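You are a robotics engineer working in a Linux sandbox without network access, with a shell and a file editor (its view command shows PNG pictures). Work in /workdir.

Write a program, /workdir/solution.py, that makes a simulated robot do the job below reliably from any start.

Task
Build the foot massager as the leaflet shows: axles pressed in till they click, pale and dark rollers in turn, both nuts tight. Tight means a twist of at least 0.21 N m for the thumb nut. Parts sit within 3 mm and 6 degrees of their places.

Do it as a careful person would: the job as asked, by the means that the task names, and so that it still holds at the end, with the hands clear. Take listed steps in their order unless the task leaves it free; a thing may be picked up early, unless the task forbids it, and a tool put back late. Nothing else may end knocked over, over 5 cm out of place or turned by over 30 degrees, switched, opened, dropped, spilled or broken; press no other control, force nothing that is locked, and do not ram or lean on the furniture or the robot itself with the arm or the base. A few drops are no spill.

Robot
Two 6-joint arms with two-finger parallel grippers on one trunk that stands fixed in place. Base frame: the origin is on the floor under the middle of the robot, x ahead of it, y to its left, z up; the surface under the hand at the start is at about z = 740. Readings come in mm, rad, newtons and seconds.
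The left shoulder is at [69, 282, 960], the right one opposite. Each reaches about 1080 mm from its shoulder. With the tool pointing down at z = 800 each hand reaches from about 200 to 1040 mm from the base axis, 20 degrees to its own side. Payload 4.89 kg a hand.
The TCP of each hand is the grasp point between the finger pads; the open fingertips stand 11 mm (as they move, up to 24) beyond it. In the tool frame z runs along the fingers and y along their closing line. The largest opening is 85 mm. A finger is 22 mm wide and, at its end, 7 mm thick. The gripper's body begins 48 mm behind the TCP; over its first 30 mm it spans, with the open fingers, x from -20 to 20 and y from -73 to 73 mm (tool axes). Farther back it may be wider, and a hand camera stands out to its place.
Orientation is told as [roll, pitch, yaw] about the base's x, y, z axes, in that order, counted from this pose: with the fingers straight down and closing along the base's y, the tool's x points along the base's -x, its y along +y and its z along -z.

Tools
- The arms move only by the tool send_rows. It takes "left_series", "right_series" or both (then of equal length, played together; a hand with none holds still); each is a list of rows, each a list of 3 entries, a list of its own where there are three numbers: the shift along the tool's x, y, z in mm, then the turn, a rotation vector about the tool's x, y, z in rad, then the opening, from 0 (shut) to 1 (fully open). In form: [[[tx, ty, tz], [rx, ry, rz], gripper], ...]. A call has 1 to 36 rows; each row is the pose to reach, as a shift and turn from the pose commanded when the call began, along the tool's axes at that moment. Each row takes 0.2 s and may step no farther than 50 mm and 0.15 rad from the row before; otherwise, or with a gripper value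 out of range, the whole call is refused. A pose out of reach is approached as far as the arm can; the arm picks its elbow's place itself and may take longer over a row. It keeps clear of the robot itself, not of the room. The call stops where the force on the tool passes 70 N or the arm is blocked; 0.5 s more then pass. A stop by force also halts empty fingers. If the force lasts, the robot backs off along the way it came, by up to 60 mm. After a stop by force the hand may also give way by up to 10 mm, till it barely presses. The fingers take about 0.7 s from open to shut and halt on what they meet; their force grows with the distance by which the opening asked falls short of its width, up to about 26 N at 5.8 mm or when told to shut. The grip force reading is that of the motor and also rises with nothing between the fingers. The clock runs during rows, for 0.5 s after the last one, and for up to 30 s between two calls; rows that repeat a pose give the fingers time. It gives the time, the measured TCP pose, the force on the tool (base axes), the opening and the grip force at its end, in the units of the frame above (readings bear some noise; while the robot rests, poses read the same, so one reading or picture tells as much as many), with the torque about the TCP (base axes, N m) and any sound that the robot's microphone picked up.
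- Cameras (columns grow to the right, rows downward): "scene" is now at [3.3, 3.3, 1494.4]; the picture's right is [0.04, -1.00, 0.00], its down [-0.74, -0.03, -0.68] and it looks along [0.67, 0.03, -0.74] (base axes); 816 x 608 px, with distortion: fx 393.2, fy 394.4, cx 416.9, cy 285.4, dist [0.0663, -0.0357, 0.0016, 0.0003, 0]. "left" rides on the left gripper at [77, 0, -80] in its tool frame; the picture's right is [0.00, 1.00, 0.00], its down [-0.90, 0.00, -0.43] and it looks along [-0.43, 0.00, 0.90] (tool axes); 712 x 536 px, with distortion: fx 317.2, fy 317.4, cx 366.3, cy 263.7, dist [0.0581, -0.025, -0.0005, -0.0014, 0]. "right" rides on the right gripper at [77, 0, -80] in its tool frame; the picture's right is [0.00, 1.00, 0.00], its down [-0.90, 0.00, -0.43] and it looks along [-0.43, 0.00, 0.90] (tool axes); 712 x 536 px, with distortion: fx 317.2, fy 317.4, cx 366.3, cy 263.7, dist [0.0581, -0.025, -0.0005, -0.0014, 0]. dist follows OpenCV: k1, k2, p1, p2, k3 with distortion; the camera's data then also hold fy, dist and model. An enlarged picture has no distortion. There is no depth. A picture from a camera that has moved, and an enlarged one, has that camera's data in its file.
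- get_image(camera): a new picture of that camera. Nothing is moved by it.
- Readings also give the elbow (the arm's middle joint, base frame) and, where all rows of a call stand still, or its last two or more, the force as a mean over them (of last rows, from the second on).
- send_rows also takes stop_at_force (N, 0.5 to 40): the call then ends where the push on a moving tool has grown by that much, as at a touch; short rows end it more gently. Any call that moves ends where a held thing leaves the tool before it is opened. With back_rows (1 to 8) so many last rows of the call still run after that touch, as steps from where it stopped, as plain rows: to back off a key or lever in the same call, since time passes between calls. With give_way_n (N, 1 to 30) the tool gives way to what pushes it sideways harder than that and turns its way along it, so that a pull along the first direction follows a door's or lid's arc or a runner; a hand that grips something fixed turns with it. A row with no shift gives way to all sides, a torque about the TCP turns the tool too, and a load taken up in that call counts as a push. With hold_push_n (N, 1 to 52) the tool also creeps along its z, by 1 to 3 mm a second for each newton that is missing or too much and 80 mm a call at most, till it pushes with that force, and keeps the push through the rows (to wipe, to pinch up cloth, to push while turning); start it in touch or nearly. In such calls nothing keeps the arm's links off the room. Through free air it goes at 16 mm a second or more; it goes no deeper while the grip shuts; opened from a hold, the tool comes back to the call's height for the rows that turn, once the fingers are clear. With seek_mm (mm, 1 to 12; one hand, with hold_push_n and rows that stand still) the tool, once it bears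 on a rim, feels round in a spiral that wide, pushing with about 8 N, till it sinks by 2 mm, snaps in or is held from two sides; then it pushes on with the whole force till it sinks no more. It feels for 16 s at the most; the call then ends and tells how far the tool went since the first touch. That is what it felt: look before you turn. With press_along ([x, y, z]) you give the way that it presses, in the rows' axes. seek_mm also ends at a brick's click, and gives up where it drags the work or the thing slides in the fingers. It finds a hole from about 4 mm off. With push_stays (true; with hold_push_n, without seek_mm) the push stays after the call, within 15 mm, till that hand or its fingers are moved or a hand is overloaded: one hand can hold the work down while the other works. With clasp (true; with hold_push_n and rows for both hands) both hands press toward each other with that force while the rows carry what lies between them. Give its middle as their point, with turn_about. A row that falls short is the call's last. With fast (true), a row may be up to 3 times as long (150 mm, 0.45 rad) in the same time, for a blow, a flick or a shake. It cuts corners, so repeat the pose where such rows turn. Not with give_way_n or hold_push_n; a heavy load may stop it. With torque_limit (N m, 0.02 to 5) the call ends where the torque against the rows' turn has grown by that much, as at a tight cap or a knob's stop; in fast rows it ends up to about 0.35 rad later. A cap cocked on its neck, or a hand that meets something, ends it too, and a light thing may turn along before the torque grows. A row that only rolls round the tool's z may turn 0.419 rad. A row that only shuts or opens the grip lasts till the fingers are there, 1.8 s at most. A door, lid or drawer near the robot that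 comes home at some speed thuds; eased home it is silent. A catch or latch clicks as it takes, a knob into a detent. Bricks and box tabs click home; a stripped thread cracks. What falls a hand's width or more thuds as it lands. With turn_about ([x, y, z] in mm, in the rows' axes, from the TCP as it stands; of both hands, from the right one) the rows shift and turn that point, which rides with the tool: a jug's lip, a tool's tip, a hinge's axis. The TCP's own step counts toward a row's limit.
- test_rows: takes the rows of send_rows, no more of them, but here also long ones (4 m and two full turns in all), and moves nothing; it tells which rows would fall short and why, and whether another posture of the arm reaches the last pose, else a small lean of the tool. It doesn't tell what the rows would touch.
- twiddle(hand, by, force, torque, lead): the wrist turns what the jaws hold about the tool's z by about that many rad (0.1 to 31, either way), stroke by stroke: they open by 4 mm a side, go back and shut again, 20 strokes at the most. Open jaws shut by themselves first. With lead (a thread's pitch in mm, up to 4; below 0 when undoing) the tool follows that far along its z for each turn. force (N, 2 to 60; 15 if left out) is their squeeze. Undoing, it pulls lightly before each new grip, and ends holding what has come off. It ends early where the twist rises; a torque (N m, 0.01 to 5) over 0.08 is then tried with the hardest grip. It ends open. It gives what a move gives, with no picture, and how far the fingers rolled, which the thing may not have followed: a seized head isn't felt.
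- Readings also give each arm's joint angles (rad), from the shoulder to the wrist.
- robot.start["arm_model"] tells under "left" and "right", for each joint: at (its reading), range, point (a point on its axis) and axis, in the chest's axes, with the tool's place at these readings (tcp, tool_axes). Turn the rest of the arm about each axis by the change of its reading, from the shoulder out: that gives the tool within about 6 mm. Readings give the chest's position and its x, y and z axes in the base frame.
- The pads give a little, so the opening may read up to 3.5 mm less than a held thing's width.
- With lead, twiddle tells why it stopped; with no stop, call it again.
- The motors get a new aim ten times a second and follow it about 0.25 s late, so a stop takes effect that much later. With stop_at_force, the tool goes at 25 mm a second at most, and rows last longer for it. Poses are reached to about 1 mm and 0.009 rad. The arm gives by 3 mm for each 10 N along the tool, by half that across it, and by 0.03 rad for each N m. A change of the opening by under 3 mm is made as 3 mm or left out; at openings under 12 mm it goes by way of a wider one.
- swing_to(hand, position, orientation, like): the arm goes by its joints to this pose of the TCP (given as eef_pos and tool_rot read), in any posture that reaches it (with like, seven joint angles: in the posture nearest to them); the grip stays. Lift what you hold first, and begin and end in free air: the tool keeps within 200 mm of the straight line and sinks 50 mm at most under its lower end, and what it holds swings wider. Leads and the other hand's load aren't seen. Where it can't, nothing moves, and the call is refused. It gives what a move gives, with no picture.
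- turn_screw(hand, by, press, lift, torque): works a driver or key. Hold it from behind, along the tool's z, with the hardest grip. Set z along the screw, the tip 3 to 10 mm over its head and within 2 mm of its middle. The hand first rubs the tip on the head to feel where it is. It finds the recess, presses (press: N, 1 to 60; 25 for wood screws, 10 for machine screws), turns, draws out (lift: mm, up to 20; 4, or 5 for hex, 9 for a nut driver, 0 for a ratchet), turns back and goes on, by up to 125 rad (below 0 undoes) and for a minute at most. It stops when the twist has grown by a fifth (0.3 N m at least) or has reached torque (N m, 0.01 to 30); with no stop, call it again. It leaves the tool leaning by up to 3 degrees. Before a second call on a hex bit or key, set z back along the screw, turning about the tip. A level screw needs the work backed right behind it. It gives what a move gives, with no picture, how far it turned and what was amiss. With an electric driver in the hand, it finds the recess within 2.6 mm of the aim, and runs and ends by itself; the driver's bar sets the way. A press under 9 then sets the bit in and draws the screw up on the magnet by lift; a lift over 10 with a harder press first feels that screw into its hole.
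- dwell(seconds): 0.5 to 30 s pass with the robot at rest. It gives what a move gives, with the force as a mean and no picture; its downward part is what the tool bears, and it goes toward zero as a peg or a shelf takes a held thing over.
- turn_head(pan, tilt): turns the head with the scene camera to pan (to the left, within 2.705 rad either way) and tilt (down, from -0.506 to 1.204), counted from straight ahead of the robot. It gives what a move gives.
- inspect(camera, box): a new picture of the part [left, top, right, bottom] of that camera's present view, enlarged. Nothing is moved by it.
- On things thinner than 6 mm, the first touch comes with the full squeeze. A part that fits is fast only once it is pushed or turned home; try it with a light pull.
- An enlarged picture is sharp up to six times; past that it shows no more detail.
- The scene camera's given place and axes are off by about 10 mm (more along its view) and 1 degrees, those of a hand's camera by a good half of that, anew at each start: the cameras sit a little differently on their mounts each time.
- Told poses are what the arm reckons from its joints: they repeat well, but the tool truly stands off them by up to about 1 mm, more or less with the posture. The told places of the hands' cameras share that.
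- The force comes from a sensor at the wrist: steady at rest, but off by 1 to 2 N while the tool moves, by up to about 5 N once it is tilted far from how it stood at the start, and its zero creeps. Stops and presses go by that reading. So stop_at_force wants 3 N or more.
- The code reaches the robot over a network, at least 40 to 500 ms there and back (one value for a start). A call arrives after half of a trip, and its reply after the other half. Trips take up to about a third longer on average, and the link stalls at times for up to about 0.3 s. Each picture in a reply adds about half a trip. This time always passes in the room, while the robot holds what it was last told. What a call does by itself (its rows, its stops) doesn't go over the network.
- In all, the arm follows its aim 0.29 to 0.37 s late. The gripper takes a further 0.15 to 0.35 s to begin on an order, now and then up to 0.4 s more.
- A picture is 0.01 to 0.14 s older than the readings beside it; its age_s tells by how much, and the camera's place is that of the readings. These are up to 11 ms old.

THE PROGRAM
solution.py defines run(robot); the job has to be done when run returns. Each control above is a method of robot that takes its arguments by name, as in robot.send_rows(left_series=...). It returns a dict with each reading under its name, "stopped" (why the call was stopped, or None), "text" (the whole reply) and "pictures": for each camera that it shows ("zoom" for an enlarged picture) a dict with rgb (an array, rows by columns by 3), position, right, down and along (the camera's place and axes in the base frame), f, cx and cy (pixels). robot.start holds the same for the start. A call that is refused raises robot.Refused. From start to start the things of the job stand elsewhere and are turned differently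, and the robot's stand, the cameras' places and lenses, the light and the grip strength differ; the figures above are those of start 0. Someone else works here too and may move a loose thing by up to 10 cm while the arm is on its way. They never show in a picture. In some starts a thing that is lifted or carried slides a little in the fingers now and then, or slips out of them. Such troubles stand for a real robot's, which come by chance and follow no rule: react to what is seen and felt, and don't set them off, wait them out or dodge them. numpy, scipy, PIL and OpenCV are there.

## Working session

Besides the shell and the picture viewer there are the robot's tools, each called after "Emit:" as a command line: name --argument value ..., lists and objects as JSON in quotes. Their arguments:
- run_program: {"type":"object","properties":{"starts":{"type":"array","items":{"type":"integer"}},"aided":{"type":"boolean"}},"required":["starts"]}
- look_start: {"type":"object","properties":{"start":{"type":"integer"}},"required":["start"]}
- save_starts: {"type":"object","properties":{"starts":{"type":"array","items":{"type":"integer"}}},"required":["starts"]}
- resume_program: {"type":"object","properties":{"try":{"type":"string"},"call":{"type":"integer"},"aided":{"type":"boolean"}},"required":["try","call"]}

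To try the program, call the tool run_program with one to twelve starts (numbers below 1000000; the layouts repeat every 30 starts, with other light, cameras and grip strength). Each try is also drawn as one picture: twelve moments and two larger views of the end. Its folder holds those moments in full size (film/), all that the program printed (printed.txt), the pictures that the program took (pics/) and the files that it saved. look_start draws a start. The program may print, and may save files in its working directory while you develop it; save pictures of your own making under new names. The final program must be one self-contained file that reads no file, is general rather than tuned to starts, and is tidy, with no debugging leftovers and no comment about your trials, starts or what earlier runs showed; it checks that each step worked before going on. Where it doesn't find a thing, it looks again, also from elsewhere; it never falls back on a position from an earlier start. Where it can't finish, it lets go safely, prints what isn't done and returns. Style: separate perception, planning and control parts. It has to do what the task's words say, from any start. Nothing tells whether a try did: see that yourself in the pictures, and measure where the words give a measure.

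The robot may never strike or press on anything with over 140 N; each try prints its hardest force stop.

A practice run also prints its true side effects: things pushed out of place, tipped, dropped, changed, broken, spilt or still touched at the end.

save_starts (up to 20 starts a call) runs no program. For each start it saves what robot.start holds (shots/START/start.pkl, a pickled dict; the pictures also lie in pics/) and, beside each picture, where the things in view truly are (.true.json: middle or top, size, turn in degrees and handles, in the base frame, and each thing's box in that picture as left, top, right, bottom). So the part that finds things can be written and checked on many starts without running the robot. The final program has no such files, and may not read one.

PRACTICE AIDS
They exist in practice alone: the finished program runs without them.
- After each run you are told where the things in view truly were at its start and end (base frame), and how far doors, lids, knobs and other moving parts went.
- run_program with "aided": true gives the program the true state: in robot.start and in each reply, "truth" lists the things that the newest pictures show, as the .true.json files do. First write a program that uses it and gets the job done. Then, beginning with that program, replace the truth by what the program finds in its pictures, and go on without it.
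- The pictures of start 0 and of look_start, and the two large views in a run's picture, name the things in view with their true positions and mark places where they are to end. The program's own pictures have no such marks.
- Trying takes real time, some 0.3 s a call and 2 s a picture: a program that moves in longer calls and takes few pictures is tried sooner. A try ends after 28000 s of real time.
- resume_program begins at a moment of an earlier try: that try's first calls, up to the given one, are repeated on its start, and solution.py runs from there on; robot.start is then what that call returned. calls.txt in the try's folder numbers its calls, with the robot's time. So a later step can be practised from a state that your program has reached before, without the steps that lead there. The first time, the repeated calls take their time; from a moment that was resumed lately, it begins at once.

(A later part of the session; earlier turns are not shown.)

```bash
            h = 'left' if 'left_series' in k or k.get('hand') == 'left' else 'right'
            if 'time' in r:
                s.t = r['time']
                opts = {a: b for a, b in k.items() if 'series' not in a}
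                extra = {a: b for a, b in r.items() if not any(w in a for w in ('left', 'right', 'chest', 'head', 'text', 'time', 'stopped', 'pictures'))}
                log(f"  #{s.n} {s.t} {name[:4]} {h[0]} n{len(k.get(h + '_series', []))}", opts or '', r[h + '_eef_pos'], r[h + '_tool_rot'], 'F', r[h + '_wrist_force'], 'M', r[h + '_moment'][2], 'w', r[h + '_width'], r[h + '_gripper_force'],
                    (r['stopped'] or '').replace('the force on the tool changed by as much as was asked; the commanded pose now lies on the row\'s line, as far along as the tool got', 'TOUCH'), extra or '')
            elif name == 'test_rows' and 'every row is in reach' not in r: log(f'  #{s.n} test', r['text'][:150])
            return r
        return call
def _spy_fn(name, fmt):
    f = globals()[name]
    def g(*a, **k):
        t = time.process_time(); r = f(*a, **k); log(f'    {name} {time.process_time() - t:.1f}s', fmt(r, *a, **k)); return r
    globals()[name] = g
def _dp(a, b): return f"d{a.p - b.p} r{turn_vector(a.R @ b.R.T) * 1000}" if a is not None else 'None'
_spy_fn('confirm_part', lambda r, part, view: f'{part.kind.name} {part.pose.p} t{np.degrees(part.pose.tilt):.0f} ' + _dp(r, part.pose))
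_spy_fn('locate_held', lambda r, kind, grip, tool, views: f's{r.support:.2f} v{r.seen:.2f} ' + _dp(tool.inverse() @ r.pose, grip) + f' grip {(tool.inverse() @ r.pose).p}')
_spy_fn('track_assembly', lambda r, built, pose, views: _dp(r, pose) + (f' at {r.p}' if r else ''))
_spy_fn('find_parts', lambda r, kind, views, area, up, n: f'{kind.name} up={up} want {n}: ' + str([(p.pose.p.round().tolist(), round(np.degrees(p.pose.tilt))) for p in r]))
_spy_fn('calibrate', lambda r, *a: f'{r[0].p} {r[2]:.2f}')
_spy_fn('plan_placements', lambda r, *a: str([(round(tool_yaw(a[1], p.seated), 2), p.short, round(p.cost, 1)) for p in r[:3]]))
_spy_fn('is_there', lambda r, kind, m, views: f'{kind.name} {r} s{m.support:.2f} v{m.seen:.2f} c{colour_share(kind, m.pose, views):.2f} {m.pose.p}')
_look = Arm.look
def _look2(s):
    a = s.aim; v = _look(s); log(f'  #{s.robot.n} look', _dp(s.tool, a)); SHOTS.append((s.robot.n, v.told.p, s.tool.p, s.tool.R)); return v
SHOTS = []
Arm.look = _look2
_init = Setback.__init__
def _init2(s, *a): log('!! SETBACK', *a); _init(s, *a)
Setback.__init__ = _init2
KIND_BY_NAME = {k.name: k for k in KINDS + (COVER,)}
class _P(pickle.Pickler):
    def persistent_id(s, o):
        if isinstance(o, Kind): return ('kind', o.name)
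        if isinstance(o, Spy): return ('robot', '')
        if isinstance(o, type) and globals().get(o.__name__) is o and o.__module__ == Pose.__module__: return ('class', o.__name__)
class _U(pickle.Unpickler):
    robot = None
    def persistent_load(s, pid): return KIND_BY_NAME[pid[1]] if pid[0] == 'kind' else globals()[pid[1]] if pid[0] == 'class' else s.robot
def checkpoint(job):
    os.makedirs('state', exist_ok=True)
    with open(f'state/{job.robot.n}.pkl', 'wb') as f: _P(f).dump(job)
def restore(path, robot=None):
    u = _U(open(path, 'rb')); u.robot = robot; return u.load()
_fill = Job.fill
def _fill2(s, seat):
    log(f'== {seat} (call {s.robot.n}, t {s.robot.t})'); checkpoint(s); return _fill(s, seat)
Job.fill = _fill2
def run(robot):
    global LOG
    LOG = open('log.txt', 'w')
    if RESUME:
        spy = Spy(robot, RESUME[1]); job = restore(f'/workdir/runs/{RESUME[0]}/state/{RESUME[1]}.pkl', spy)
    else:
        spy = Spy(robot); job = Job(spy)
    try:
        main(job)
    except Stop:
        checkpoint(job); print('stopped at call', spy.n)
    except Exception:
        checkpoint(job); log(traceback.format_exc()); print(traceback.format_exc()[-600:], 'call', spy.n)
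E
cat > dev/build.py <<'E'
"""build.py [final | TRY CALL] [extra.py]"""
import sys
D='/workdir/dev/'
src=''.join(open(D+f).read() for f in ('p1_geometry.py','p2_perception.py','p3_planning.py','p4_control.py','p5_job.py'))
a=sys.argv[1:]
if a[:1]!=['final']:
    extra=open(a.pop()).read() if a and a[-1].endswith('.py') else 'def main(job): job.run()\n'
    src+=open(D+'harness.py').read()+f'RESUME = {(a[0],int(a[1])) if a else None}\n'+extra
compile(src,'solution.py','exec')
open('/workdir/solution.py','w').write(src)
E
cat > dev/m1.py <<'E'
def main(job):
    if job.scene is None: job.get_bearings()
    for seat in leaflet_steps():
        if seat not in job.scene.built: job.fill(seat)
E
python3 dev/build.py dev/m1.py; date
```

```text
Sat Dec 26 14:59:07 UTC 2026
```

Emit:
run_program --starts '[0]'

```text
start 0: the program ran to its end; ended at 216 s after 115 calls; force stops 0; side effects: none; picture: runs/011_start0/film.png
truly, at the start (base frame, mm): rod rail middle [659.0, 13.0, 816.0], turned -91.0 degrees; pale roller middle [548.0, 428.0, 760.0], turned -105.0 degrees; dark roller middle [612.0, -199.0, 760.0], turned -84.0 degrees; pale roller middle [538.0, -180.0, 760.0], turned -146.0 degrees; dark roller middle [655.0, 407.0, 760.0], turned 12.0 degrees; pale roller middle [565.0, 325.0, 760.0], turned -94.0 degrees; dark roller middle [620.0, -278.0, 760.0], turned -84.0 degrees; pale roller middle [542.0, -286.0, 760.0], turned -84.0 degrees; dark roller middle [666.0, 330.0, 760.0], turned -99.0 degrees; pale roller middle [560.0, 245.0, 760.0], turned -94.0 degrees; dark roller middle [628.0, -358.0, 760.0], turned -84.0 degrees; pale roller middle [550.0, -366.0, 760.0], turned -84.0 degrees; dark roller middle [634.0, 256.0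, 760.0], turned 5.0 degrees; spacer sleeve middle [690.0, -176.0, 799.0], turned -84.0 degrees; spacer sleeve middle [696.0, -236.0, 799.0], turned -84.0 degrees; drilled rail middle [554.0, 30.0, 749.0], turned -82.0 degrees
truly, at the end (base frame, mm): rod rail middle [661.0, 14.0, 816.0], turned -91.0 degrees; pale roller middle [548.0, 428.0, 760.0], turned -105.0 degrees; dark roller middle [612.0, -199.0, 760.0], turned -84.0 degrees; pale roller middle [538.0, -180.0, 760.0], turned -146.0 degrees; dark roller middle [655.0, 407.0, 760.0], turned 12.0 degrees; pale roller middle [565.0, 325.0, 760.0], turned -94.0 degrees; dark roller middle [620.0, -278.0, 760.0], turned -84.0 degrees; pale roller middle [542.0, -286.0, 760.0], turned -84.0 degrees; dark roller middle [666.0, 330.0, 760.0], turned -99.0 degrees; pale roller middle [660.0, -39.0, 773.0], turned -156.0 degrees; dark roller middle [628.0, -358.0, 760.0], turned -84.0 degrees; pale roller middle [550.0, -366.0, 760.0], turned -84.0 degrees; dark roller middle [684.0, 256.0, 760.0], turned 5.0 degrees; spacer sleeve middle [690.0, -176.0, 799.0], turned -84.0 degrees; spacer sleeve middle [696.0, -236.0, 799.0], turned -84.0 degrees; drilled rail middle [554.0, 30.0, 749.0], turned -82.0 degrees
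built: job.fill(seat)
                                    ~~~~~~~~^^^^^^
  File "solution.py", line 1643, in _fill2
    log(f'== {seat} (call {s.robot.n}, t {s.robot.t})'); checkpoint(s); return _fill(s, seat)
                                                                               ~~~~~^^^^^^^^^
  File "solution.py", line 1571, in fill
    self.pick(self.choose_grasp(seat.kind))
    ~~~~~~~~~^^^^^^^^^^^^^^^^^^^^^^^^^^^^^^
  File "solution.py", line 1457, in pick
    raise Setback(f"the {kind.name} is no longer where it was")
<run_path>.Setback: the dark roller is no longer where it was
 call 115
```

```bash
cd /workdir; wc -l solution.py; cut -c1-210 runs/011_start0/log.txt | sed -n '20,200p' | grep -v "is_there.*True" | head -130
```

```text
1662 solution.py
  #19 31.3 send r n5  [450.1, -457.1, 1050.1] [0.0, 0.0, -0.002] F [0.2, 0.8, 0.2] M 0.0 w 85.1 0.1  
  #20 34.6 send l n13  [650.3, 22.6, 949.1] [0.0, 0.0, -0.002] F [-0.7, 0.9, 0.9] M 0.0 w 85.1 0.1  
  #21 look d[ 0.21  0.19 -0.72] r[-0.04 -0.8  -1.85]
  #22 37.4 send l n10  [610.4, 22.3, 949.8] [0.002, 0.002, 1.204] F [0.2, -0.1, 0.4] M 0.0 w 85.1 0.1  
  #23 look d[-0.44  0.42 -0.17] r[-0.56  2.93  3.68]
  #24 41.5 send l n16  [610.1, 22.5, 970.2] [-0.003, 0.351, 0.002] F [-0.4, -0.1, 0.2] M -0.01 w 85.1 0.0  
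  #25 look d[ 0.08  0.02 -0.  ] r[-3.49  0.68  2.97]
  #26 45.2 send l n14  [610.6, 22.6, 951.3] [0.0, 0.0, -1.199] F [-0.4, 0.2, 0.1] M 0.02 w 85.1 0.1  
  #27 46.3 send l n2 {'stop_at_force': 6.0} [610.7, 22.4, 950.5] [0.0, 0.002, -1.197] F [-0.3, 0.0, 0.3] M 0.01 w 85.1 0.1  
  #28 look d[-0.1  -0.26  0.49] r[0.09 1.64 2.16]
    calibrate 3.7s [-0.79 -2.14 -4.96] 0.13
  #29 52.9 send l n10  [650.0, 152.9, 1020.1] [-0.003, -0.005, 0.0] F [-0.3, -0.5, 0.1] M -0.01 w 85.1 0.1  
  #30 look d[-0.3   0.44  0.03] r[-3.16 -4.59 -0.52]
  #31 54.9 send l n6  [769.8, 322.4, 1030.4] [0.004, -0.002, -0.002] F [0.1, -0.5, 0.6] M -0.02 w 85.1 0.0  
  #32 look d[-0.29 -0.07  0.79] r[ 3.59 -1.84 -2.4 ]
  #33 57.4 send l n8  [740.4, 471.8, 1010.1] [0.0, 0.0, -0.897] F [-0.1, -0.1, 0.0] M 0.02 w 85.1 0.0  
  #34 look d[-0.08 -0.86 -0.03] r[-0.36  0.53  3.6 ]
  #35 59.9 send l n8  [620.5, 462.4, 1010.7] [0.0, 0.0, 0.0] F [-0.1, 0.0, 0.2] M 0.0 w 85.1 0.1  
  #36 look d[0.3  0.25 0.42] r[-0.58  1.13 -0.49]
    find_parts 1.3s sleeve up=True want 2: [([695.0, -235.0, 800.0], 0), ([689.0, -175.0, 799.0], 0)]
    is_there 0.0s dark roller False s0.34 v1.00 c0.47 [ 934.69 -574.7   759.89]
    find_parts 0.3s dark roller up=True want 6: [([611.0, -199.0, 760.0], 0), ([619.0, -278.0, 760.0], 0), ([628.0, -358.0, 760.0], 0)]
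    find_parts 1.1s dark roller up=True want 3: [([633.0, 256.0, 759.0], 0), ([654.0, 407.0, 759.0], 0), ([665.0, 330.0, 759.0], 0)]
    is_there 0.0s pale roller False s0.29 v1.00 c0.37 [847.74  14.65 762.6 ]
    is_there 0.0s pale roller False s0.25 v1.00 c0.32 [857.13  24.74 749.9 ]
    is_there 0.0s pale roller False s0.21 v1.00 c0.35 [ 639.06 -162.6   748.73]
    find_parts 0.4s pale roller up=True want 6: [([550.0, -365.0, 760.0], 0), ([537.0, -180.0, 760.0], 0), ([542.0, -286.0, 760.0], 0)]
    find_parts 0.3s pale roller up=True want 3: [([548.0, 428.0, 759.0], 0), ([565.0, 325.0, 760.0], 0), ([559.0, 245.0, 760.0], 0)]
    find_parts 2.6s nut up=False want 2: [([709.0, -364.0, 758.0], 0), ([753.0, -279.0, 754.0], 25)]
    is_there 0.0s axle False s0.35 v1.00 c0.32 [929.95   3.15 801.18]
    is_there 0.0s axle False s0.34 v0.34 c0.67 [ 601.66 -213.07  800.69]
    is_there 0.0s axle False s0.33 v1.00 c0.20 [ 813.36 -120.66  807.68]
    is_there 0.0s axle False s0.33 v1.00 c0.20 [ 815.43 -118.82  802.43]
    is_there 0.0s axle False s0.32 v0.38 c0.71 [ 603.2  -220.85  806.67]
    is_there 0.0s axle False s0.31 v0.66 c0.82 [ 603.06 -363.67  804.71]
    is_there 0.0s axle False s0.29 v0.84 c1.00 [ 639.88 -265.25  801.88]
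    is_there 0.0s axle False s0.27 v0.56 c0.99 [ 604.06 -268.89  811.18]
    is_there 0.0s axle False s0.25 v0.35 c0.57 [ 598.4  -206.32  809.98]
    is_there 0.0s axle False s0.24 v0.84 c0.86 [ 638.38 -198.25  799.65]
    is_there 0.0s axle False s0.23 v0.91 c0.90 [ 590.43 -354.2   802.49]
    is_there 0.0s axle False s0.21 v0.93 c0.89 [ 590.32 -353.91  812.65]
    is_there 0.0s axle False s0.21 v0.58 c0.64 [ 638.02 -371.41  808.1 ]
    is_there 0.0s axle False s0.20 v0.62 c0.66 [ 638.59 -367.62  803.63]
    find_parts 0.9s axle up=True want 3: []
    find_parts 1.3s axle up=True want 3: [([728.0, 394.0, 811.0], 0), ([717.0, 235.0, 810.0], 0), ([722.0, 315.0, 811.0], 0)]
== right axle (call 36, t 59.9)
  #38 72.2 send l n7  [717.0, 234.5, 947.6] [0.002, 0.002, 0.0] F [-0.2, 0.4, 0.2] M 0.0 w 25.5 0.1  
  #39 74.5 send l n8 {'stop_at_force': 6.0} [717.1, 234.7, 915.3] [0.002, 0.002, 0.0] F [0.2, -0.1, 0.9] M 0.0 w 25.5 0.0  
  #40 look d[ 0.13  0.07 -0.47] r[ 1.44  2.1  -2.91]
    confirm_part 0.3s axle [716.88 234.63 810.5 ] t0 d[0.51 0.14 0.01] r[0. 0. 0.]
  #41 76.0 send l n2  [717.1, 234.6, 901.3] [0.002, 0.002, 0.0] F [-0.2, 0.1, 0.3] M 0.01 w 25.5 0.1  
  #42 78.1 send l n7 {'stop_at_force': 6.0} [717.7, 235.2, 871.1] [0.002, 0.002, 0.0] F [-0.2, -0.3, 0.9] M 0.01 w 25.5 0.0  
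  #43 79.4 send l n1  [717.7, 235.2, 871.1] [0.0, 0.002, 0.0] F [-0.2, -0.6, 1.0] M 0.01 w 11.8 25.6  
    plan_placements 0.1s [(np.float64(-1.58), np.float64(0.0), np.float64(0.4)), (np.float64(-1.32), np.float64(0.0), np.float64(0.5)), (np.float64(-1.85), np.float64(0.0), np.float64(0.8))]
  #45 84.7 send l n20  [657.8, -53.8, 1046.5] [-0.002, -0.003, -1.583] F [0.1, 0.2, 0.3] M 0.0 w 11.8 25.6  
  #46 91.2 send l n29 {'stop_at_force': 6.0} [658.2, -54.1, 907.4] [-0.002, -0.003, -1.583] F [0.1, 0.3, -0.1] M 0.01 w 11.8 25.8  
  #47 look d[-0.1  -0.31 -0.33] r[-5.12  2.11  0.98]
    locate_held 0.4s s0.81 v0.82 d[-0.77  0.1   0.9 ] r[ 4.63 -0.21 -0.  ] grip [-0.77  0.1  61.4 ]
    track_assembly 0.1s d[ 0.28 -0.1   0.16] r[0.26 0.7  0.85] at [658.79  12.83 757.74]
  #49 93.0 send l n2  [659.3, -37.6, 889.3] [0.0, -0.003, -1.583] F [-0.5, -0.2, 0.1] M 0.01 w 11.8 25.6  
  #50 95.8 send l n10 {'stop_at_force': 7.0} [659.5, -37.5, 870.4] [-0.002, -0.005, -1.583] F [0.1, -0.7, 1.5] M 0.01 w 11.8 25.6 stopped in row 10 (left hand): TOUCH 
  #51 97.8 send l n7 {'stop_at_force': 30.0} [659.7, -38.3, 868.9] [0.0, -0.007, -1.581] F [-3.1, -0.4, 19.9] M 0.03 w 11.8 26.1  {'heard': 'snap'}
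  #52 99.4 send l n1  [660.1, -38.4, 869.0] [0.0, -0.003, -1.581] F [-0.2, -0.1, 0.5] M 0.0 w 20.7 0.0  
  #53 100.5 send l n2  [659.6, -37.2, 904.3] [0.0, -0.003, -1.581] F [-0.3, 0.1, 0.4] M 0.0 w 20.7 0.0  
  #54 look d[ 0.18  0.14 -0.05] r[-3.39  0.64  1.56]
    track_assembly 0.2s d[ 0.67  0.37 -0.11] r[0.19 0.3  2.07] at [659.46  13.21 757.63]
== middle axle (call 54, t 100.5)
  #56 103.1 send l n4  [659.4, -37.1, 948.6] [0.0, -0.003, -1.581] F [-0.2, 0.6, 0.2] M -0.03 w 20.7 0.1  
  #57 106.4 send l n13  [722.5, 314.9, 946.7] [-0.007, -0.002, 0.077] F [0.1, -0.5, 0.7] M -0.01 w 25.5 0.1  
  #58 108.7 send l n8 {'stop_at_force': 6.0} [722.8, 315.2, 914.6] [-0.007, -0.002, 0.075] F [-0.6, 0.0, 0.8] M 0.01 w 25.5 0.0  
  #59 look d[ 0.4   0.58 -1.18] r[-6.69 -1.5   1.32]
    confirm_part 0.3s axle [722.3  314.5  810.57] t0 d[ 0.79  0.15 -0.28] r[0. 0. 0.]
  #60 110.3 send l n2  [723.7, 315.0, 900.5] [-0.007, -0.002, 0.075] F [-0.4, -0.6, 0.5] M -0.01 w 25.5 0.0  
  #61 112.4 send l n7 {'stop_at_force': 6.0} [723.6, 314.9, 869.7] [-0.007, -0.002, 0.075] F [0.0, 0.0, 0.7] M 0.0 w 25.5 0.0  
  #62 113.7 send l n1  [723.6, 314.8, 869.8] [0.002, -0.002, 0.075] F [-0.2, 0.5, 0.5] M 0.0 w 11.8 25.9  
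    plan_placements 0.3s [(np.float64(-1.58), np.float64(0.0), np.float64(0.4)), (np.float64(-1.32), np.float64(0.0), np.float64(0.5)), (np.float64(-1.84), np.float64(0.0), np.float64(0.9))]
  #64 119.2 send l n20  [660.1, -1.3, 1046.1] [-0.003, -0.003, -1.58] F [0.0, 0.8, 0.3] M -0.02 w 11.8 25.7  
  #65 125.7 send l n29 {'stop_at_force': 6.0} [659.9, -1.9, 908.1] [-0.003, -0.003, -1.58] F [-0.3, -0.1, 0.5] M 0.01 w 11.8 25.8  
  #66 look d[-0.25 -0.25  0.16] r[-4.7   3.86  0.91]
    locate_held 0.4s s0.83 v0.81 d[ 0.5   0.12 -1.27] r[ 2.93 -0.04  0.  ] grip [ 0.5   0.12 59.22]
    track_assembly 0.0s d[-0.04 -0.03  0.13] r[-0.14 -0.18  0.6 ] at [659.42  13.18 757.76]
  #68 127.6 send l n2  [660.7, 13.5, 886.5] [-0.003, -0.003, -1.58] F [-0.3, 0.5, 0.4] M -0.01 w 11.8 26.2  
  #69 130.2 send l n10 {'stop_at_force': 7.0} [660.5, 13.4, 869.3] [-0.003, -0.003, -1.58] F [-0.2, -0.2, 0.9] M 0.0 w 11.8 25.8 stopped in row 10 (left hand): TOUCH 
  #70 132.4 send l n8 {'stop_at_force': 30.0} [661.0, 13.0, 866.3] [-0.002, -0.005, -1.58] F [-3.8, -0.1, 19.1] M 0.03 w 11.5 25.8  {'heard': 'snap'}
  #71 134.2 send l n1  [661.0, 13.0, 866.4] [-0.003, -0.005, -1.58] F [0.2, 0.1, 0.6] M 0.01 w 20.4 0.1  
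  #72 135.3 send l n2  [661.0, 13.4, 902.3] [-0.002, -0.005, -1.58] F [0.0, 0.0, -0.2] M -0.01 w 20.4 0.2  
  #73 look d[ 0.29 -0.04  0.03] r[-5.62  2.05  1.37]
    track_assembly 0.2s d[ 0.11 -0.01 -0.9 ] r[-0.42  0.8  -1.07] at [659.53  13.17 756.86]
== left axle (call 73, t 135.3)
  #75 137.7 send l n4  [660.7, 13.6, 947.9] [-0.002, -0.005, -1.58] F [-0.3, 0.1, 0.0] M -0.01 w 20.4 0.0  
  #76 141.2 send l n14  [727.8, 395.5, 947.0] [-0.003, 0.002, 0.147] F [0.3, -0.2, 0.6] M 0.01 w 26.3 0.1  
  #77 143.5 send l n8 {'stop_at_force': 6.0} [727.9, 394.8, 914.7] [-0.002, 0.002, 0.147] F [-0.2, 0.2, 1.0] M 0.01 w 26.3 0.1  
  #78 look d[ 0.04  0.56 -1.46] r[-1.84  1.83  0.56]
    confirm_part 0.3s axle [727.66 394.32 810.67] t0 d[ 0.5   0.17 -0.4 ] r[0. 0. 0.]
  #79 145.1 send l n2  [728.3, 394.7, 900.9] [-0.002, 0.002, 0.147] F [-0.7, 0.3, 0.3] M 0.01 w 26.3 0.1  
  #80 147.2 send l n7 {'stop_at_force': 6.0} [727.8, 394.9, 871.2] [-0.002, 0.002, 0.147] F [0.0, 0.2, 1.1] M 0.01 w 26.3 0.1  
  #81 148.4 send l n1  [727.8, 394.9, 871.3] [-0.002, 0.002, 0.147] F [0.1, 0.2, 0.9] M 0.01 w 11.5 25.7  
    plan_placements 0.2s [(np.float64(-1.58), np.float64(0.0), np.float64(0.5)), (np.float64(-1.32), np.float64(0.0), np.float64(0.6)), (np.float64(-1.84), np.float64(0.0), np.float64(0.9))]
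  #83 154.0 send l n21  [660.7, 50.0, 1046.9] [-0.005, -0.002, -1.581] F [0.3, 0.4, 0.5] M 0.0 w 11.5 25.8  
  #84 160.5 send l n29 {'stop_at_force': 6.0} [660.9, 50.0, 907.8] [-0.005, -0.003, -1.579] F [-0.2, -0.2, 0.1] M 0.0 w 11.5 25.8  
  #85 look d[ 0.21 -0.36  0.73] r[-3.93  5.24  1.41]
    locate_held 0.3s s0.86 v0.79 d[-0.89 -0.14  0.55] r[ 2.66 -1.86  0.  ] grip [-0.89 -0.14 61.04]
    track_assembly 0.1s d[0.2  0.01 0.19] r[-0.69 -0.26  0.33] at [659.74  13.18 757.06]
  #87 162.5 send l n2  [661.7, 66.5, 888.4] [-0.005, -0.002, -1.579] F [0.1, -0.3, 0.5] M 0.01 w 11.5 25.9  
  #88 165.2 send l n10 {'stop_at_force': 7.0} [661.9, 66.3, 870.3] [-0.007, -0.002, -1.579] F [-1.0, 0.0, 6.9] M 0.01 w 11.5 25.7  
  #89 167.1 send l n6 {'stop_at_force': 30.0} [662.2, 66.0, 868.6] [-0.004, -0.005, -1.579] F [-5.4, 1.4, 21.6] M 0.01 w 11.5 25.7  {'heard': 'snap'}
  #90 168.8 send l n1  [662.2, 65.8, 867.7] [-0.004, -0.004, -1.579] F [-0.3, 0.0, 0.4] M 0.01 w 20.4 0.0  
  #91 169.9 send l n2  [661.6, 67.0, 903.7] [-0.004, -0.004, -1.579] F [0.1, -0.2, 0.6] M -0.02 w 20.4 0.0  
  #92 look d[-0.06  0.13  0.67] r[-3.42  2.53  1.48]
    track_assembly 0.2s d[ 0.38  0.08 -0.27] r[-0.06  0.22 -1.83] at [660.12  13.26 756.78]
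== right pale roller of layer 1 (call 92, t 169.9)
  #94 172.8 send l n4  [661.9, 67.3, 948.7] [-0.004, -0.004, -1.579] F [0.1, 0.4, 0.1] M -0.01 w 20.4 0.1  
  #95 175.7 send l n11  [559.2, 245.0, 948.4] [0.0, 0.0, -0.194] F [-0.1, -0.5, 0.9] M -0.01 w 56.2 0.0  
  #96 181.8 send l n27 {'stop_at_force': 6.0} [559.8, 244.7, 821.3] [0.0, 0.0, -0.196] F [-0.1, 0.0, 0.6] M 0.02 w 56.2 0.1  
  #97 look d[ 0.25 -0.28 -0.26] r[ 0.4  -0.58  0.58]
    confirm_part 0.1s pale roller [559.33 245.26 759.69] t0 d[ 0.31  0.03 -0.11] r[0. 0. 0.]
  #98 183.2 send l n2  [559.6, 244.5, 806.5] [0.0, 0.0, -0.196] F [-0.8, 0.1, 0.7] M 0.02 w 56.2 0.0  
  #99 185.3 send l n7 {'stop_at_force': 6.0} [560.1, 244.7, 776.1] [0.0, 0.0, -0.196] F [-0.4, 0.1, 0.4] M 0.02 w 56.2 0.1  
  #100 187.2 send l n1  [560.1, 244.7, 776.3] [0.002, 0.0, -0.196] F [-0.3, -0.1, 0.2] M 0.02 w 41.4 25.8  
    plan_placements 0.4s [(np.float64(-1.58), np.float64(37.0), np.float64(16.6)), (np.float64(-1.32), np.float64(37.0), np.float64(16.8)), (np.float64(-1.84), np.float64(37.0), np.float64(17.1))]
  #102 192.6 send l n18  [659.7, -67.3, 952.6] [-0.002, 0.0, -1.581] F [-0.6, -0.1, -0.6] M -0.01 w 40.3 23.0  
  #103 194.7 send l n7 {'stop_at_force': 6.0} [659.7, -66.6, 928.2] [-0.002, 0.0, -1.579] F [-0.1, -0.2, 0.5] M 0.03 w 40.3 23.4  
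  #104 look d[ 0.28 -0.05  0.41] r[-0.56  1.28  2.93]
    locate_held 0.1s s0.90 v0.79 d[-0.47 -0.21 -0.02] r[ 1.74 -3.1   0.01] grip [-0.47 -0.21 16.81]
    track_assembly 0.3s d[-0.17  0.06  0.06] r[-0.45  0.16 -0.02] at [659.95  13.32 756.84]
  #106 196.5 send l n2  [659.8, -38.1, 907.7] [-0.002, 0.0, -1.579] F [0.2, 0.0, 0.1] M 0.0 w 40.3 22.7  
  #107 200.8 send l n18 {'stop_at_force': 7.0} [660.2, -38.4, 825.9] [-0.002, 0.0, -1.579] F [-0.3, 0.3, 0.4] M 0.02 w 40.3 23.6  
  #108 202.1 send l n1  [660.2, -38.4, 826.0] [-0.002, 0.0, -1.579] F [-0.2, 0.1, 0.6] M 0.01 w 50.3 0.1  
  #109 203.4 send l n3  [660.0, -38.4, 871.1] [-0.002, 0.0, -1.579] F [-0.3, 0.2, 0.6] M -0.02 w 50.3 0.0  
  #110 look d[ 0.03 -0.59  0.47] r[0.44 0.6  2.69]
```

```bash
cd /workdir; ls; ls dev runs; wc -l dev/*.py; cat dev/p1_geometry.py
```

```text
__pycache__
ana1.py
ana2.py
ana3.py
ana4.py
ana5.py
ana6.py
corr0.pkl
corr_r0.npy
dev
montage.py
pics
runs
shots
show.py
solution.py
start0
v
dev:
__pycache__
build.py
harness.py
m1.py
p1_geometry.py
p2_perception.py
p3_planning.py
p4_control.py
p5_job.py
survey.py
t1.py
t2.py
t3.py
x.py

runs:
002_start0
003_start0
004_start0
005_start0
006_start0
007_start0
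008_start0
008_start1
008_start10
008_start11
008_start2
008_start3
008_start4
008_start5
008_start6
008_start7
008_start8
008_start9
009_start0
010_start0
011_start0
   10 dev/build.py
   78 dev/harness.py
    4 dev/m1.py
  368 dev/p1_geometry.py
  517 dev/p2_perception.py
  288 dev/p3_planning.py
  144 dev/p4_control.py
  262 dev/p5_job.py
   45 dev/survey.py
   32 dev/t1.py
   18 dev/t2.py
   22 dev/t3.py
   75 dev/x.py
 1863 total
"""Builds the foot massager as its leaflet shows.

Order of work: three axles, four layers of pale and dark rollers, two sleeves, the drilled rail, two nuts.
The file has five parts: geometry and part models, perception, planning, control, and the job itself.
Lengths are in mm, angles in rad, poses in the base frame unless a name says otherwise.
"""

from dataclasses import dataclass, field

import cv2
import numpy as np
from scipy.optimize import least_squares
from scipy.spatial import cKDTree
from scipy.spatial.transform import Rotation

# ======================================================================================================
# Geometry and part models
# ======================================================================================================

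X, Y, Z = np.eye(3)
POINTING_DOWN = np.diag([-1.0, 1.0, -1.0])


def turn(vector):
    return Rotation.from_rotvec(vector).as_matrix()


def turn_vector(matrix):
    return Rotation.from_matrix(matrix).as_rotvec()


def unit(vectors):
    return vectors / np.maximum(np.linalg.norm(vectors, axis=-1, keepdims=True), 1e-9)


def angle_between(a, b):
    return float(np.arctan2(np.linalg.norm(np.cross(a, b)), a @ b))


def swing(a, b):
    """The shortest turn that takes the unit vector a to b."""
    axis = np.cross(a, b)
    return turn(unit(axis if np.linalg.norm(axis) > 1e-7 else np.cross(a, Y)) * angle_between(a, b))


def wrap(angle):
    return (angle + np.pi) % (2 * np.pi) - np.pi


def lattice(*axes):
    """All combinations of the given values, one to a row."""
    return np.stack(np.meshgrid(*axes, indexing="ij"), -1).reshape(-1, len(axes)).astype(float)


def span(half, step):
    """Evenly spaced values from -half to half, zero among them."""
    count = int(round(half / step))
    return np.arange(-count, count + 1) * step


class Pose:
    """A place p and a set of axes R. `pose @ other` chains poses or carries points."""

    def __init__(self, p=(0.0, 0.0, 0.0), R=np.eye(3)):
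        self.p, self.R = np.array(p, float), np.array(R, float)

    def __matmul__(self, other):
        if isinstance(other, Pose):
            return Pose(self.p + self.R @ other.p, self.R @ other.R)
        return np.asarray(other, float) @ self.R.T + self.p

    def inverse(self):
        return Pose(-self.R.T @ self.p, self.R.T)

    def shifted(self, by):
        return Pose(self.p + by, self.R)

    def backed(self, by):
        return self.shifted(-by * self.axis)

    @property
    def axis(self):
        return self.R[:, 2]

    @property
    def heading(self):
        return float(np.arctan2(self.R[1, 0], self.R[0, 0]))

    @property
    def tilt(self):
        return angle_between(self.axis, Z)


@dataclass
class Shape:
    """What a camera can see of a part. Every round feature runs along the part's z, in its plane y = 0.

    edges: rows of point, outward direction, the normals of the two faces that meet there, and +1 where the
           picture is known to get brighter outward (else 0)
    walls: (x, radius, bottom, top) of the cylinders whose contours show
    posts: (x, radius, bottom, top) of the cylinders that fill space
    slabs: (half length, half width, bottom, top) of the boxes that fill space
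    """
    edges: np.ndarray = field(default_factory=lambda: np.zeros((0, 13)))
    walls: tuple = ()
    posts: tuple = ()
    slabs: tuple = ()

    def __add__(self, other):
        return Shape(np.vstack([self.edges, other.edges]), self.walls + other.walls,
                     self.posts + other.posts, self.slabs + other.slabs)

    def at(self, x=0.0, z=0.0):
        """The same shape, moved within its own frame."""
        edges = self.edges.copy()
        edges[:, :3] += (x, 0.0, z)
        walls, posts = (tuple((c + x, r, low + z, high + z) for c, r, low, high in group)
                        for group in (self.walls, self.posts))
        return Shape(edges, walls, posts, tuple((a, b, low + z, high + z) for a, b, low, high in self.slabs))

    def unseen(self):
        """The same shape as something that only hides others."""
        return Shape(posts=self.posts, slabs=self.slabs)

    def pieces(self):
        """Points on the surface, one array for each convex piece."""
        pieces = []
        for x, radius, low, high in self.posts:
            a, z = lattice(np.linspace(0, 2 * np.pi, 6 + int(radius), endpoint=False),
                           np.linspace(low, high, 2 + int((high - low) / 8))).T
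            pieces.append(np.column_stack([x + radius * np.cos(a), radius * np.sin(a), z]))
        for length, width, low, high in self.slabs:
            pieces.append(lattice(np.linspace(-length, length, 40), np.linspace(-width, width, 7), (low, high)))
        return pieces

    def surface(self):
        return np.vstack(self.pieces())

    def outline(self, eye):
        """The edges that show from a point: their points, outward directions, tangents and signs."""
        point, outward, face_a, face_b, sign = np.split(self.edges, [3, 6, 9, 12], axis=1)
        sight = unit(eye - point)
        facing = np.maximum((sight * face_a).sum(1), (sight * face_b).sum(1)) > 0.1
        rows = [np.hstack([point, outward, np.cross(Z, outward), sign])[facing]]
        for x, radius, low, high in self.walls:
            distance = np.hypot(eye[0] - x, eye[1])
            if distance < 1.5 * radius:
                continue
            heights = np.linspace(low, high, 3 + int((high - low) / 6))
            for side in (-1, 1):
                a = np.arctan2(eye[1], eye[0] - x) + side * np.arccos(radius / distance)
                out = np.array([np.cos(a), np.sin(a), 0.0])
                rows.append([[*(x * X + radius * out + z * Z), *out, *Z, 0.0] for z in heights])
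        rows = np.vstack(rows)
        rows = rows[~self._hidden(rows[:, :3], eye)]
        return rows[:, :3], rows[:, 3:6], rows[:, 6:9], rows[:, 9]

    def _hidden(self, points, eye):
        """Which points have some of the shape's own bulk between them and the eye."""
        rays = eye - points + 1e-9

        def within(k, low, high):
            return np.sort([(low - points[:, k]) / rays[:, k], (high - points[:, k]) / rays[:, k]], axis=0)

        def crossed(*stretches):
            enter, leave = np.array(stretches).transpose(1, 0, 2)
            return np.maximum(enter.max(0), 0.0) < np.minimum(leave.min(0), 1.0)

        hidden = np.zeros(len(points), bool)
        for x, radius, low, high in self.posts:
            offset, flat = points[:, :2] - (x, 0.0), rays[:, :2]
            a, b = (flat ** 2).sum(1), (offset * flat).sum(1)
            root = np.sqrt(np.maximum(b * b - a * ((offset ** 2).sum(1) - (radius - 0.4) ** 2), 0.0))
            rim = min(1.3, (high - low) / 3)
            hidden |= crossed([(-b - root) / a, (-b + root) / a], within(2, low + rim, high - rim))
        for length, width, low, high in self.slabs:
            hidden |= crossed(within(0, 0.4 - length, length - 0.4), within(1, 0.4 - width, width - 0.4),
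                              within(2, low + 0.4, high - 0.4))
        return hidden


FLAT, SIDE, BEVEL, SINK = (0.0, 1.0), (1.0, 0.0), (0.707, 0.707), (-0.707, 0.707)   # (radial, axial) normals


def ring(radius, height, face_a=FLAT, face_b=FLAT, sign=0.0):
    """A circular edge. Below the part's middle its faces are taken to look downward."""
    a = np.linspace(0, 2 * np.pi, int(16 + 1.3 * radius), endpoint=False)
    out = np.column_stack([np.cos(a), np.sin(a), 0 * a])
    faces = [radial * out + np.copysign(axial, height) * Z for radial, axial in (face_a, face_b)]
    return Shape(np.column_stack([radius * out + height * Z, out, *faces, np.full(len(a), sign)]))


def both_ends(*rings):
    return sum((ring(radius, side * height, *rest) for radius, height, *rest in rings for side in (1, -1)), Shape())


def cylinder(radius, low, high):
    body = ((0.0, radius, low, high),)
    return Shape(walls=body, posts=body)


def slab(length, width, height):
    """A box with its origin in the middle of its top face; the edges of that face show."""
    rows = []
    for out, along, reach, half in ((Y, X, width, length), (X, Y, length, width)):
        for side, s in lattice((-1, 1), span(half - 4, 6)):
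            rows.append([*(side * reach * out + s * along), *(side * out), *Z, *Z, 0.0])
    return Shape(np.array(rows), slabs=((length, width, -height, 0.0),))


@dataclass(eq=False)
class Kind:
    """A kind of turned part; its origin is halfway along its axis."""
    name: str
    shape: Shape
    length: float
    width: float
    count: int
    reversible: bool

    @property
    def slender(self):
        return self.length > 3 * self.width


ROLLER_BORE = ((6.6, 10.8, SINK, SINK, 1.0), (7.8, 12.0))
PALE = Kind("pale roller", both_ends(*ROLLER_BORE, (18.0, 12.0, FLAT, BEVEL), (21.0, 9.0, BEVEL, SIDE))
            + cylinder(21.0, -9.0, 9.0) + cylinder(18.0, -12.0, 12.0).unseen(), 24.0, 42.0, 6, True)
DARK = Kind("dark roller", both_ends(*ROLLER_BORE, (18.7, 12.0, FLAT, SIDE))
            + cylinder(20.0, -9.0, 9.0) + cylinder(18.7, -12.0, 12.0).unseen(), 24.0, 42.0, 6, True)
SLEEVE = Kind("sleeve", both_ends((4.6, 50.0, SINK, SINK, 1.0), (5.6, 51.0), (9.0, 50.5, BEVEL, SIDE))
              + cylinder(9.0, -51.0, 51.0), 102.0, 18.0, 2, True)
AXLE = Kind("axle", ring(4.0, 62.0, FLAT, BEVEL) + ring(6.0, 60.0, BEVEL, SIDE) + cylinder(6.0, -49.0, 60.0)
            + ring(9.8, 0.0, FLAT, SIDE).at(z=-49.0) + ring(9.8, -52.0, FLAT, SIDE)
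            + cylinder(9.8, -52.0, -49.0).unseen() + cylinder(6.0, -62.0, -52.0), 124.0, 12.0, 3, False)
NUT = Kind("nut", both_ends((4.3, 10.0, FLAT, FLAT, 1.0)) + ring(14.0, 10.0, FLAT, BEVEL)
           + ring(11.0, -10.0, FLAT, SIDE) + ring(15.6, -4.0, FLAT, SIDE) + cylinder(15.8, -4.0, 8.0)
           + cylinder(11.0, -10.0, 10.0).unseen(), 20.0, 32.0, 2, False)
KINDS = (SLEEVE, DARK, PALE, NUT, AXLE)

TABLE = 740.0
BOARD = TABLE + 8.0
LEAFLET_WIDTH = 420.0
RAIL_LENGTH, RAIL_WIDTH, RAIL_HEIGHT = 260.0, 52.0, 18.0
AXLE_SEATS, ROD_SEATS = (-52.0, 0.0, 52.0), (-108.0, 108.0)

# Heights over the top face of the rod rail.
AXLE_STUB, AXLE_COLLAR = 10.0, 3.0
AXLE_TOP, ROD_TOP = AXLE.length - AXLE_STUB, 134.0
COVER_TOP = SLEEVE.length + RAIL_HEIGHT

RAIL = slab(RAIL_LENGTH / 2, RAIL_WIDTH / 2, RAIL_HEIGHT)
ROD = ring(3.0, ROD_TOP, FLAT, BEVEL) + cylinder(4.0, 0.0, ROD_TOP - 1.0)
ROD_RAIL_HOLES = tuple((x, 6.0) for x in AXLE_SEATS)
DRILLED_RAIL_HOLES = tuple((x, 6.7) for x in AXLE_SEATS) + tuple((x, 4.7) for x in ROD_SEATS)


def hole(radius):
    return ring(radius, 0.0, sign=1.0)


ROD_RAIL = sum([hole(r).at(x) for x, r in ROD_RAIL_HOLES] + [ROD.at(x) for x in ROD_SEATS], RAIL)
DRILLED_RAIL = sum((hole(r).at(x) for x, r in DRILLED_RAIL_HOLES), RAIL)
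COVER = Kind("drilled rail", DRILLED_RAIL.at(z=RAIL_HEIGHT / 2), RAIL_HEIGHT, RAIL_WIDTH, 1, True)


@dataclass(eq=False)
class Part:
    kind: Kind
    pose: Pose

    def surface(self):
        return self.pose @ self.kind.shape.surface()


@dataclass(frozen=True)
class Seat:
    """Where a part belongs: its origin's place along the rod rail and over that rail's top face."""
    kind: Kind
    x: float
    z: float

    @property
    def shape(self):
        return self.kind.shape.at(self.x, self.z)

    @property
    def pose(self):
        return Pose((self.x, 0.0, self.z))

    @property
    def stroke(self):
        """How far the part travels from meeting its hole, axle or rod until it is seated."""
        mouth = {AXLE: 0.0, PALE: AXLE_TOP, DARK: AXLE_TOP}.get(self.kind, ROD_TOP)
        return mouth - (self.z - self.kind.length / 2)

    def __str__(self):
        side = "middle" if self.x == 0 else "left" if self.x > 0 else "right"
        layer = f" of layer {int(self.z // PALE.length) + 1}" if self.kind in (PALE, DARK) else ""
        return self.kind.name if self.kind is COVER else f"{side} {self.kind.name}{layer}"


def leaflet_steps():
    """The seats in the order in which the leaflet fills them."""
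    seats = [Seat(AXLE, x, AXLE.length / 2 - AXLE_STUB) for x in AXLE_SEATS]
    for layer in range(4):
        for column, x in enumerate(AXLE_SEATS):
            seats.append(Seat((PALE, DARK)[(layer + column) % 2], x, AXLE_COLLAR + (layer + 0.5) * PALE.length))
    seats += [Seat(SLEEVE, x, SLEEVE.length / 2) for x in ROD_SEATS]
    seats.append(Seat(COVER, 0.0, COVER_TOP - RAIL_HEIGHT / 2))
    return seats + [Seat(NUT, x, COVER_TOP + NUT.length / 2) for x in ROD_SEATS]


FULL_OPENING = 85.0
PALM = -48.0


def fingertip(opening):
    """How far the fingertips stand beyond the TCP; they swing back on their links as the jaws open."""
    return 24.5 - 54.0 * (1 - np.sqrt(1 - (opening / 114.3 - 0.087) ** 2))


def gripper_boxes(opening):
    """The gripper as boxes in the tool frame, each a pair of opposite corners; the fingers' boxes come first."""
    gap, tip = opening / 2, fingertip(opening)
    finger = [((-11, gap, tip - 9), (11, gap + 8, tip)),
              ((-11, gap, tip - 38), (11, gap + 15, tip - 9)),
              ((-15, gap, tip - 48), (15, gap + 30, tip - 36)),
              ((-20, min(gap, 20), PALM), (20, 55 + gap * 0.42, min(tip - 48, -34)))]
    mirrored = [((a[0], -b[1], a[2]), (b[0], -a[1], b[2])) for a, b in finger]
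    body = [((-20, -73, -78), (20, 73, PALM)), ((-40, -55, -260), (40, 55, -78)),
            ((-62, -20, -133), (-35, 20, -89)), ((35, -17, -120), (101, 17, -71))]
    return np.array(finger + mirrored + body, float)


def gripper_points(opening):
    """Points on the gripper in the tool frame, one array for each of its boxes."""
    return [lattice(*np.linspace(low, high, 3).T) for low, high in gripper_boxes(opening)]


def tool_axes(yaw, axis=-Z):
    """The tool's axes when it points along `axis`; at yaw 0 its camera is on the side of the robot."""
    return swing(-Z, axis) @ turn(Z * yaw) @ POINTING_DOWN


LEFT, RIGHT = 1, -1
WRIST_RADIUS = 50.0


def arm_plane(side, tool):
    """The point where an arm's last two joints meet, and the heading of the plane in which that arm folds."""
    wrist = tool.backed(242.0).p
    dx, dy = wrist[:2] - (60.0, side * 420.0)
    return wrist, np.arctan2(dy, dx) + side * np.arcsin(133.0 / max(np.hypot(dx, dy), 133.0))


def wrist_balls(side, tool):
    """Centres of balls of WRIST_RADIUS that fill an arm's wrist."""
    wrist, heading = arm_plane(side, tool)
    across = turn(Z * heading) @ Y
    back = unit(np.cross(across, tool.axis))
    return wrist + np.array([(0, 0), (60, 0), (115, 0), (100, 65), (100, 130)]) @ [back, side * across]


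def tool_yaw(side, tool):
    """The tool's yaw, counted so that the wrist's dead angle is never crossed between two values."""
    heading = arm_plane(side, tool)[1]
    return heading + wrap(Pose(R=swing(tool.axis, -Z) @ tool.R @ POINTING_DOWN).heading - heading)
```

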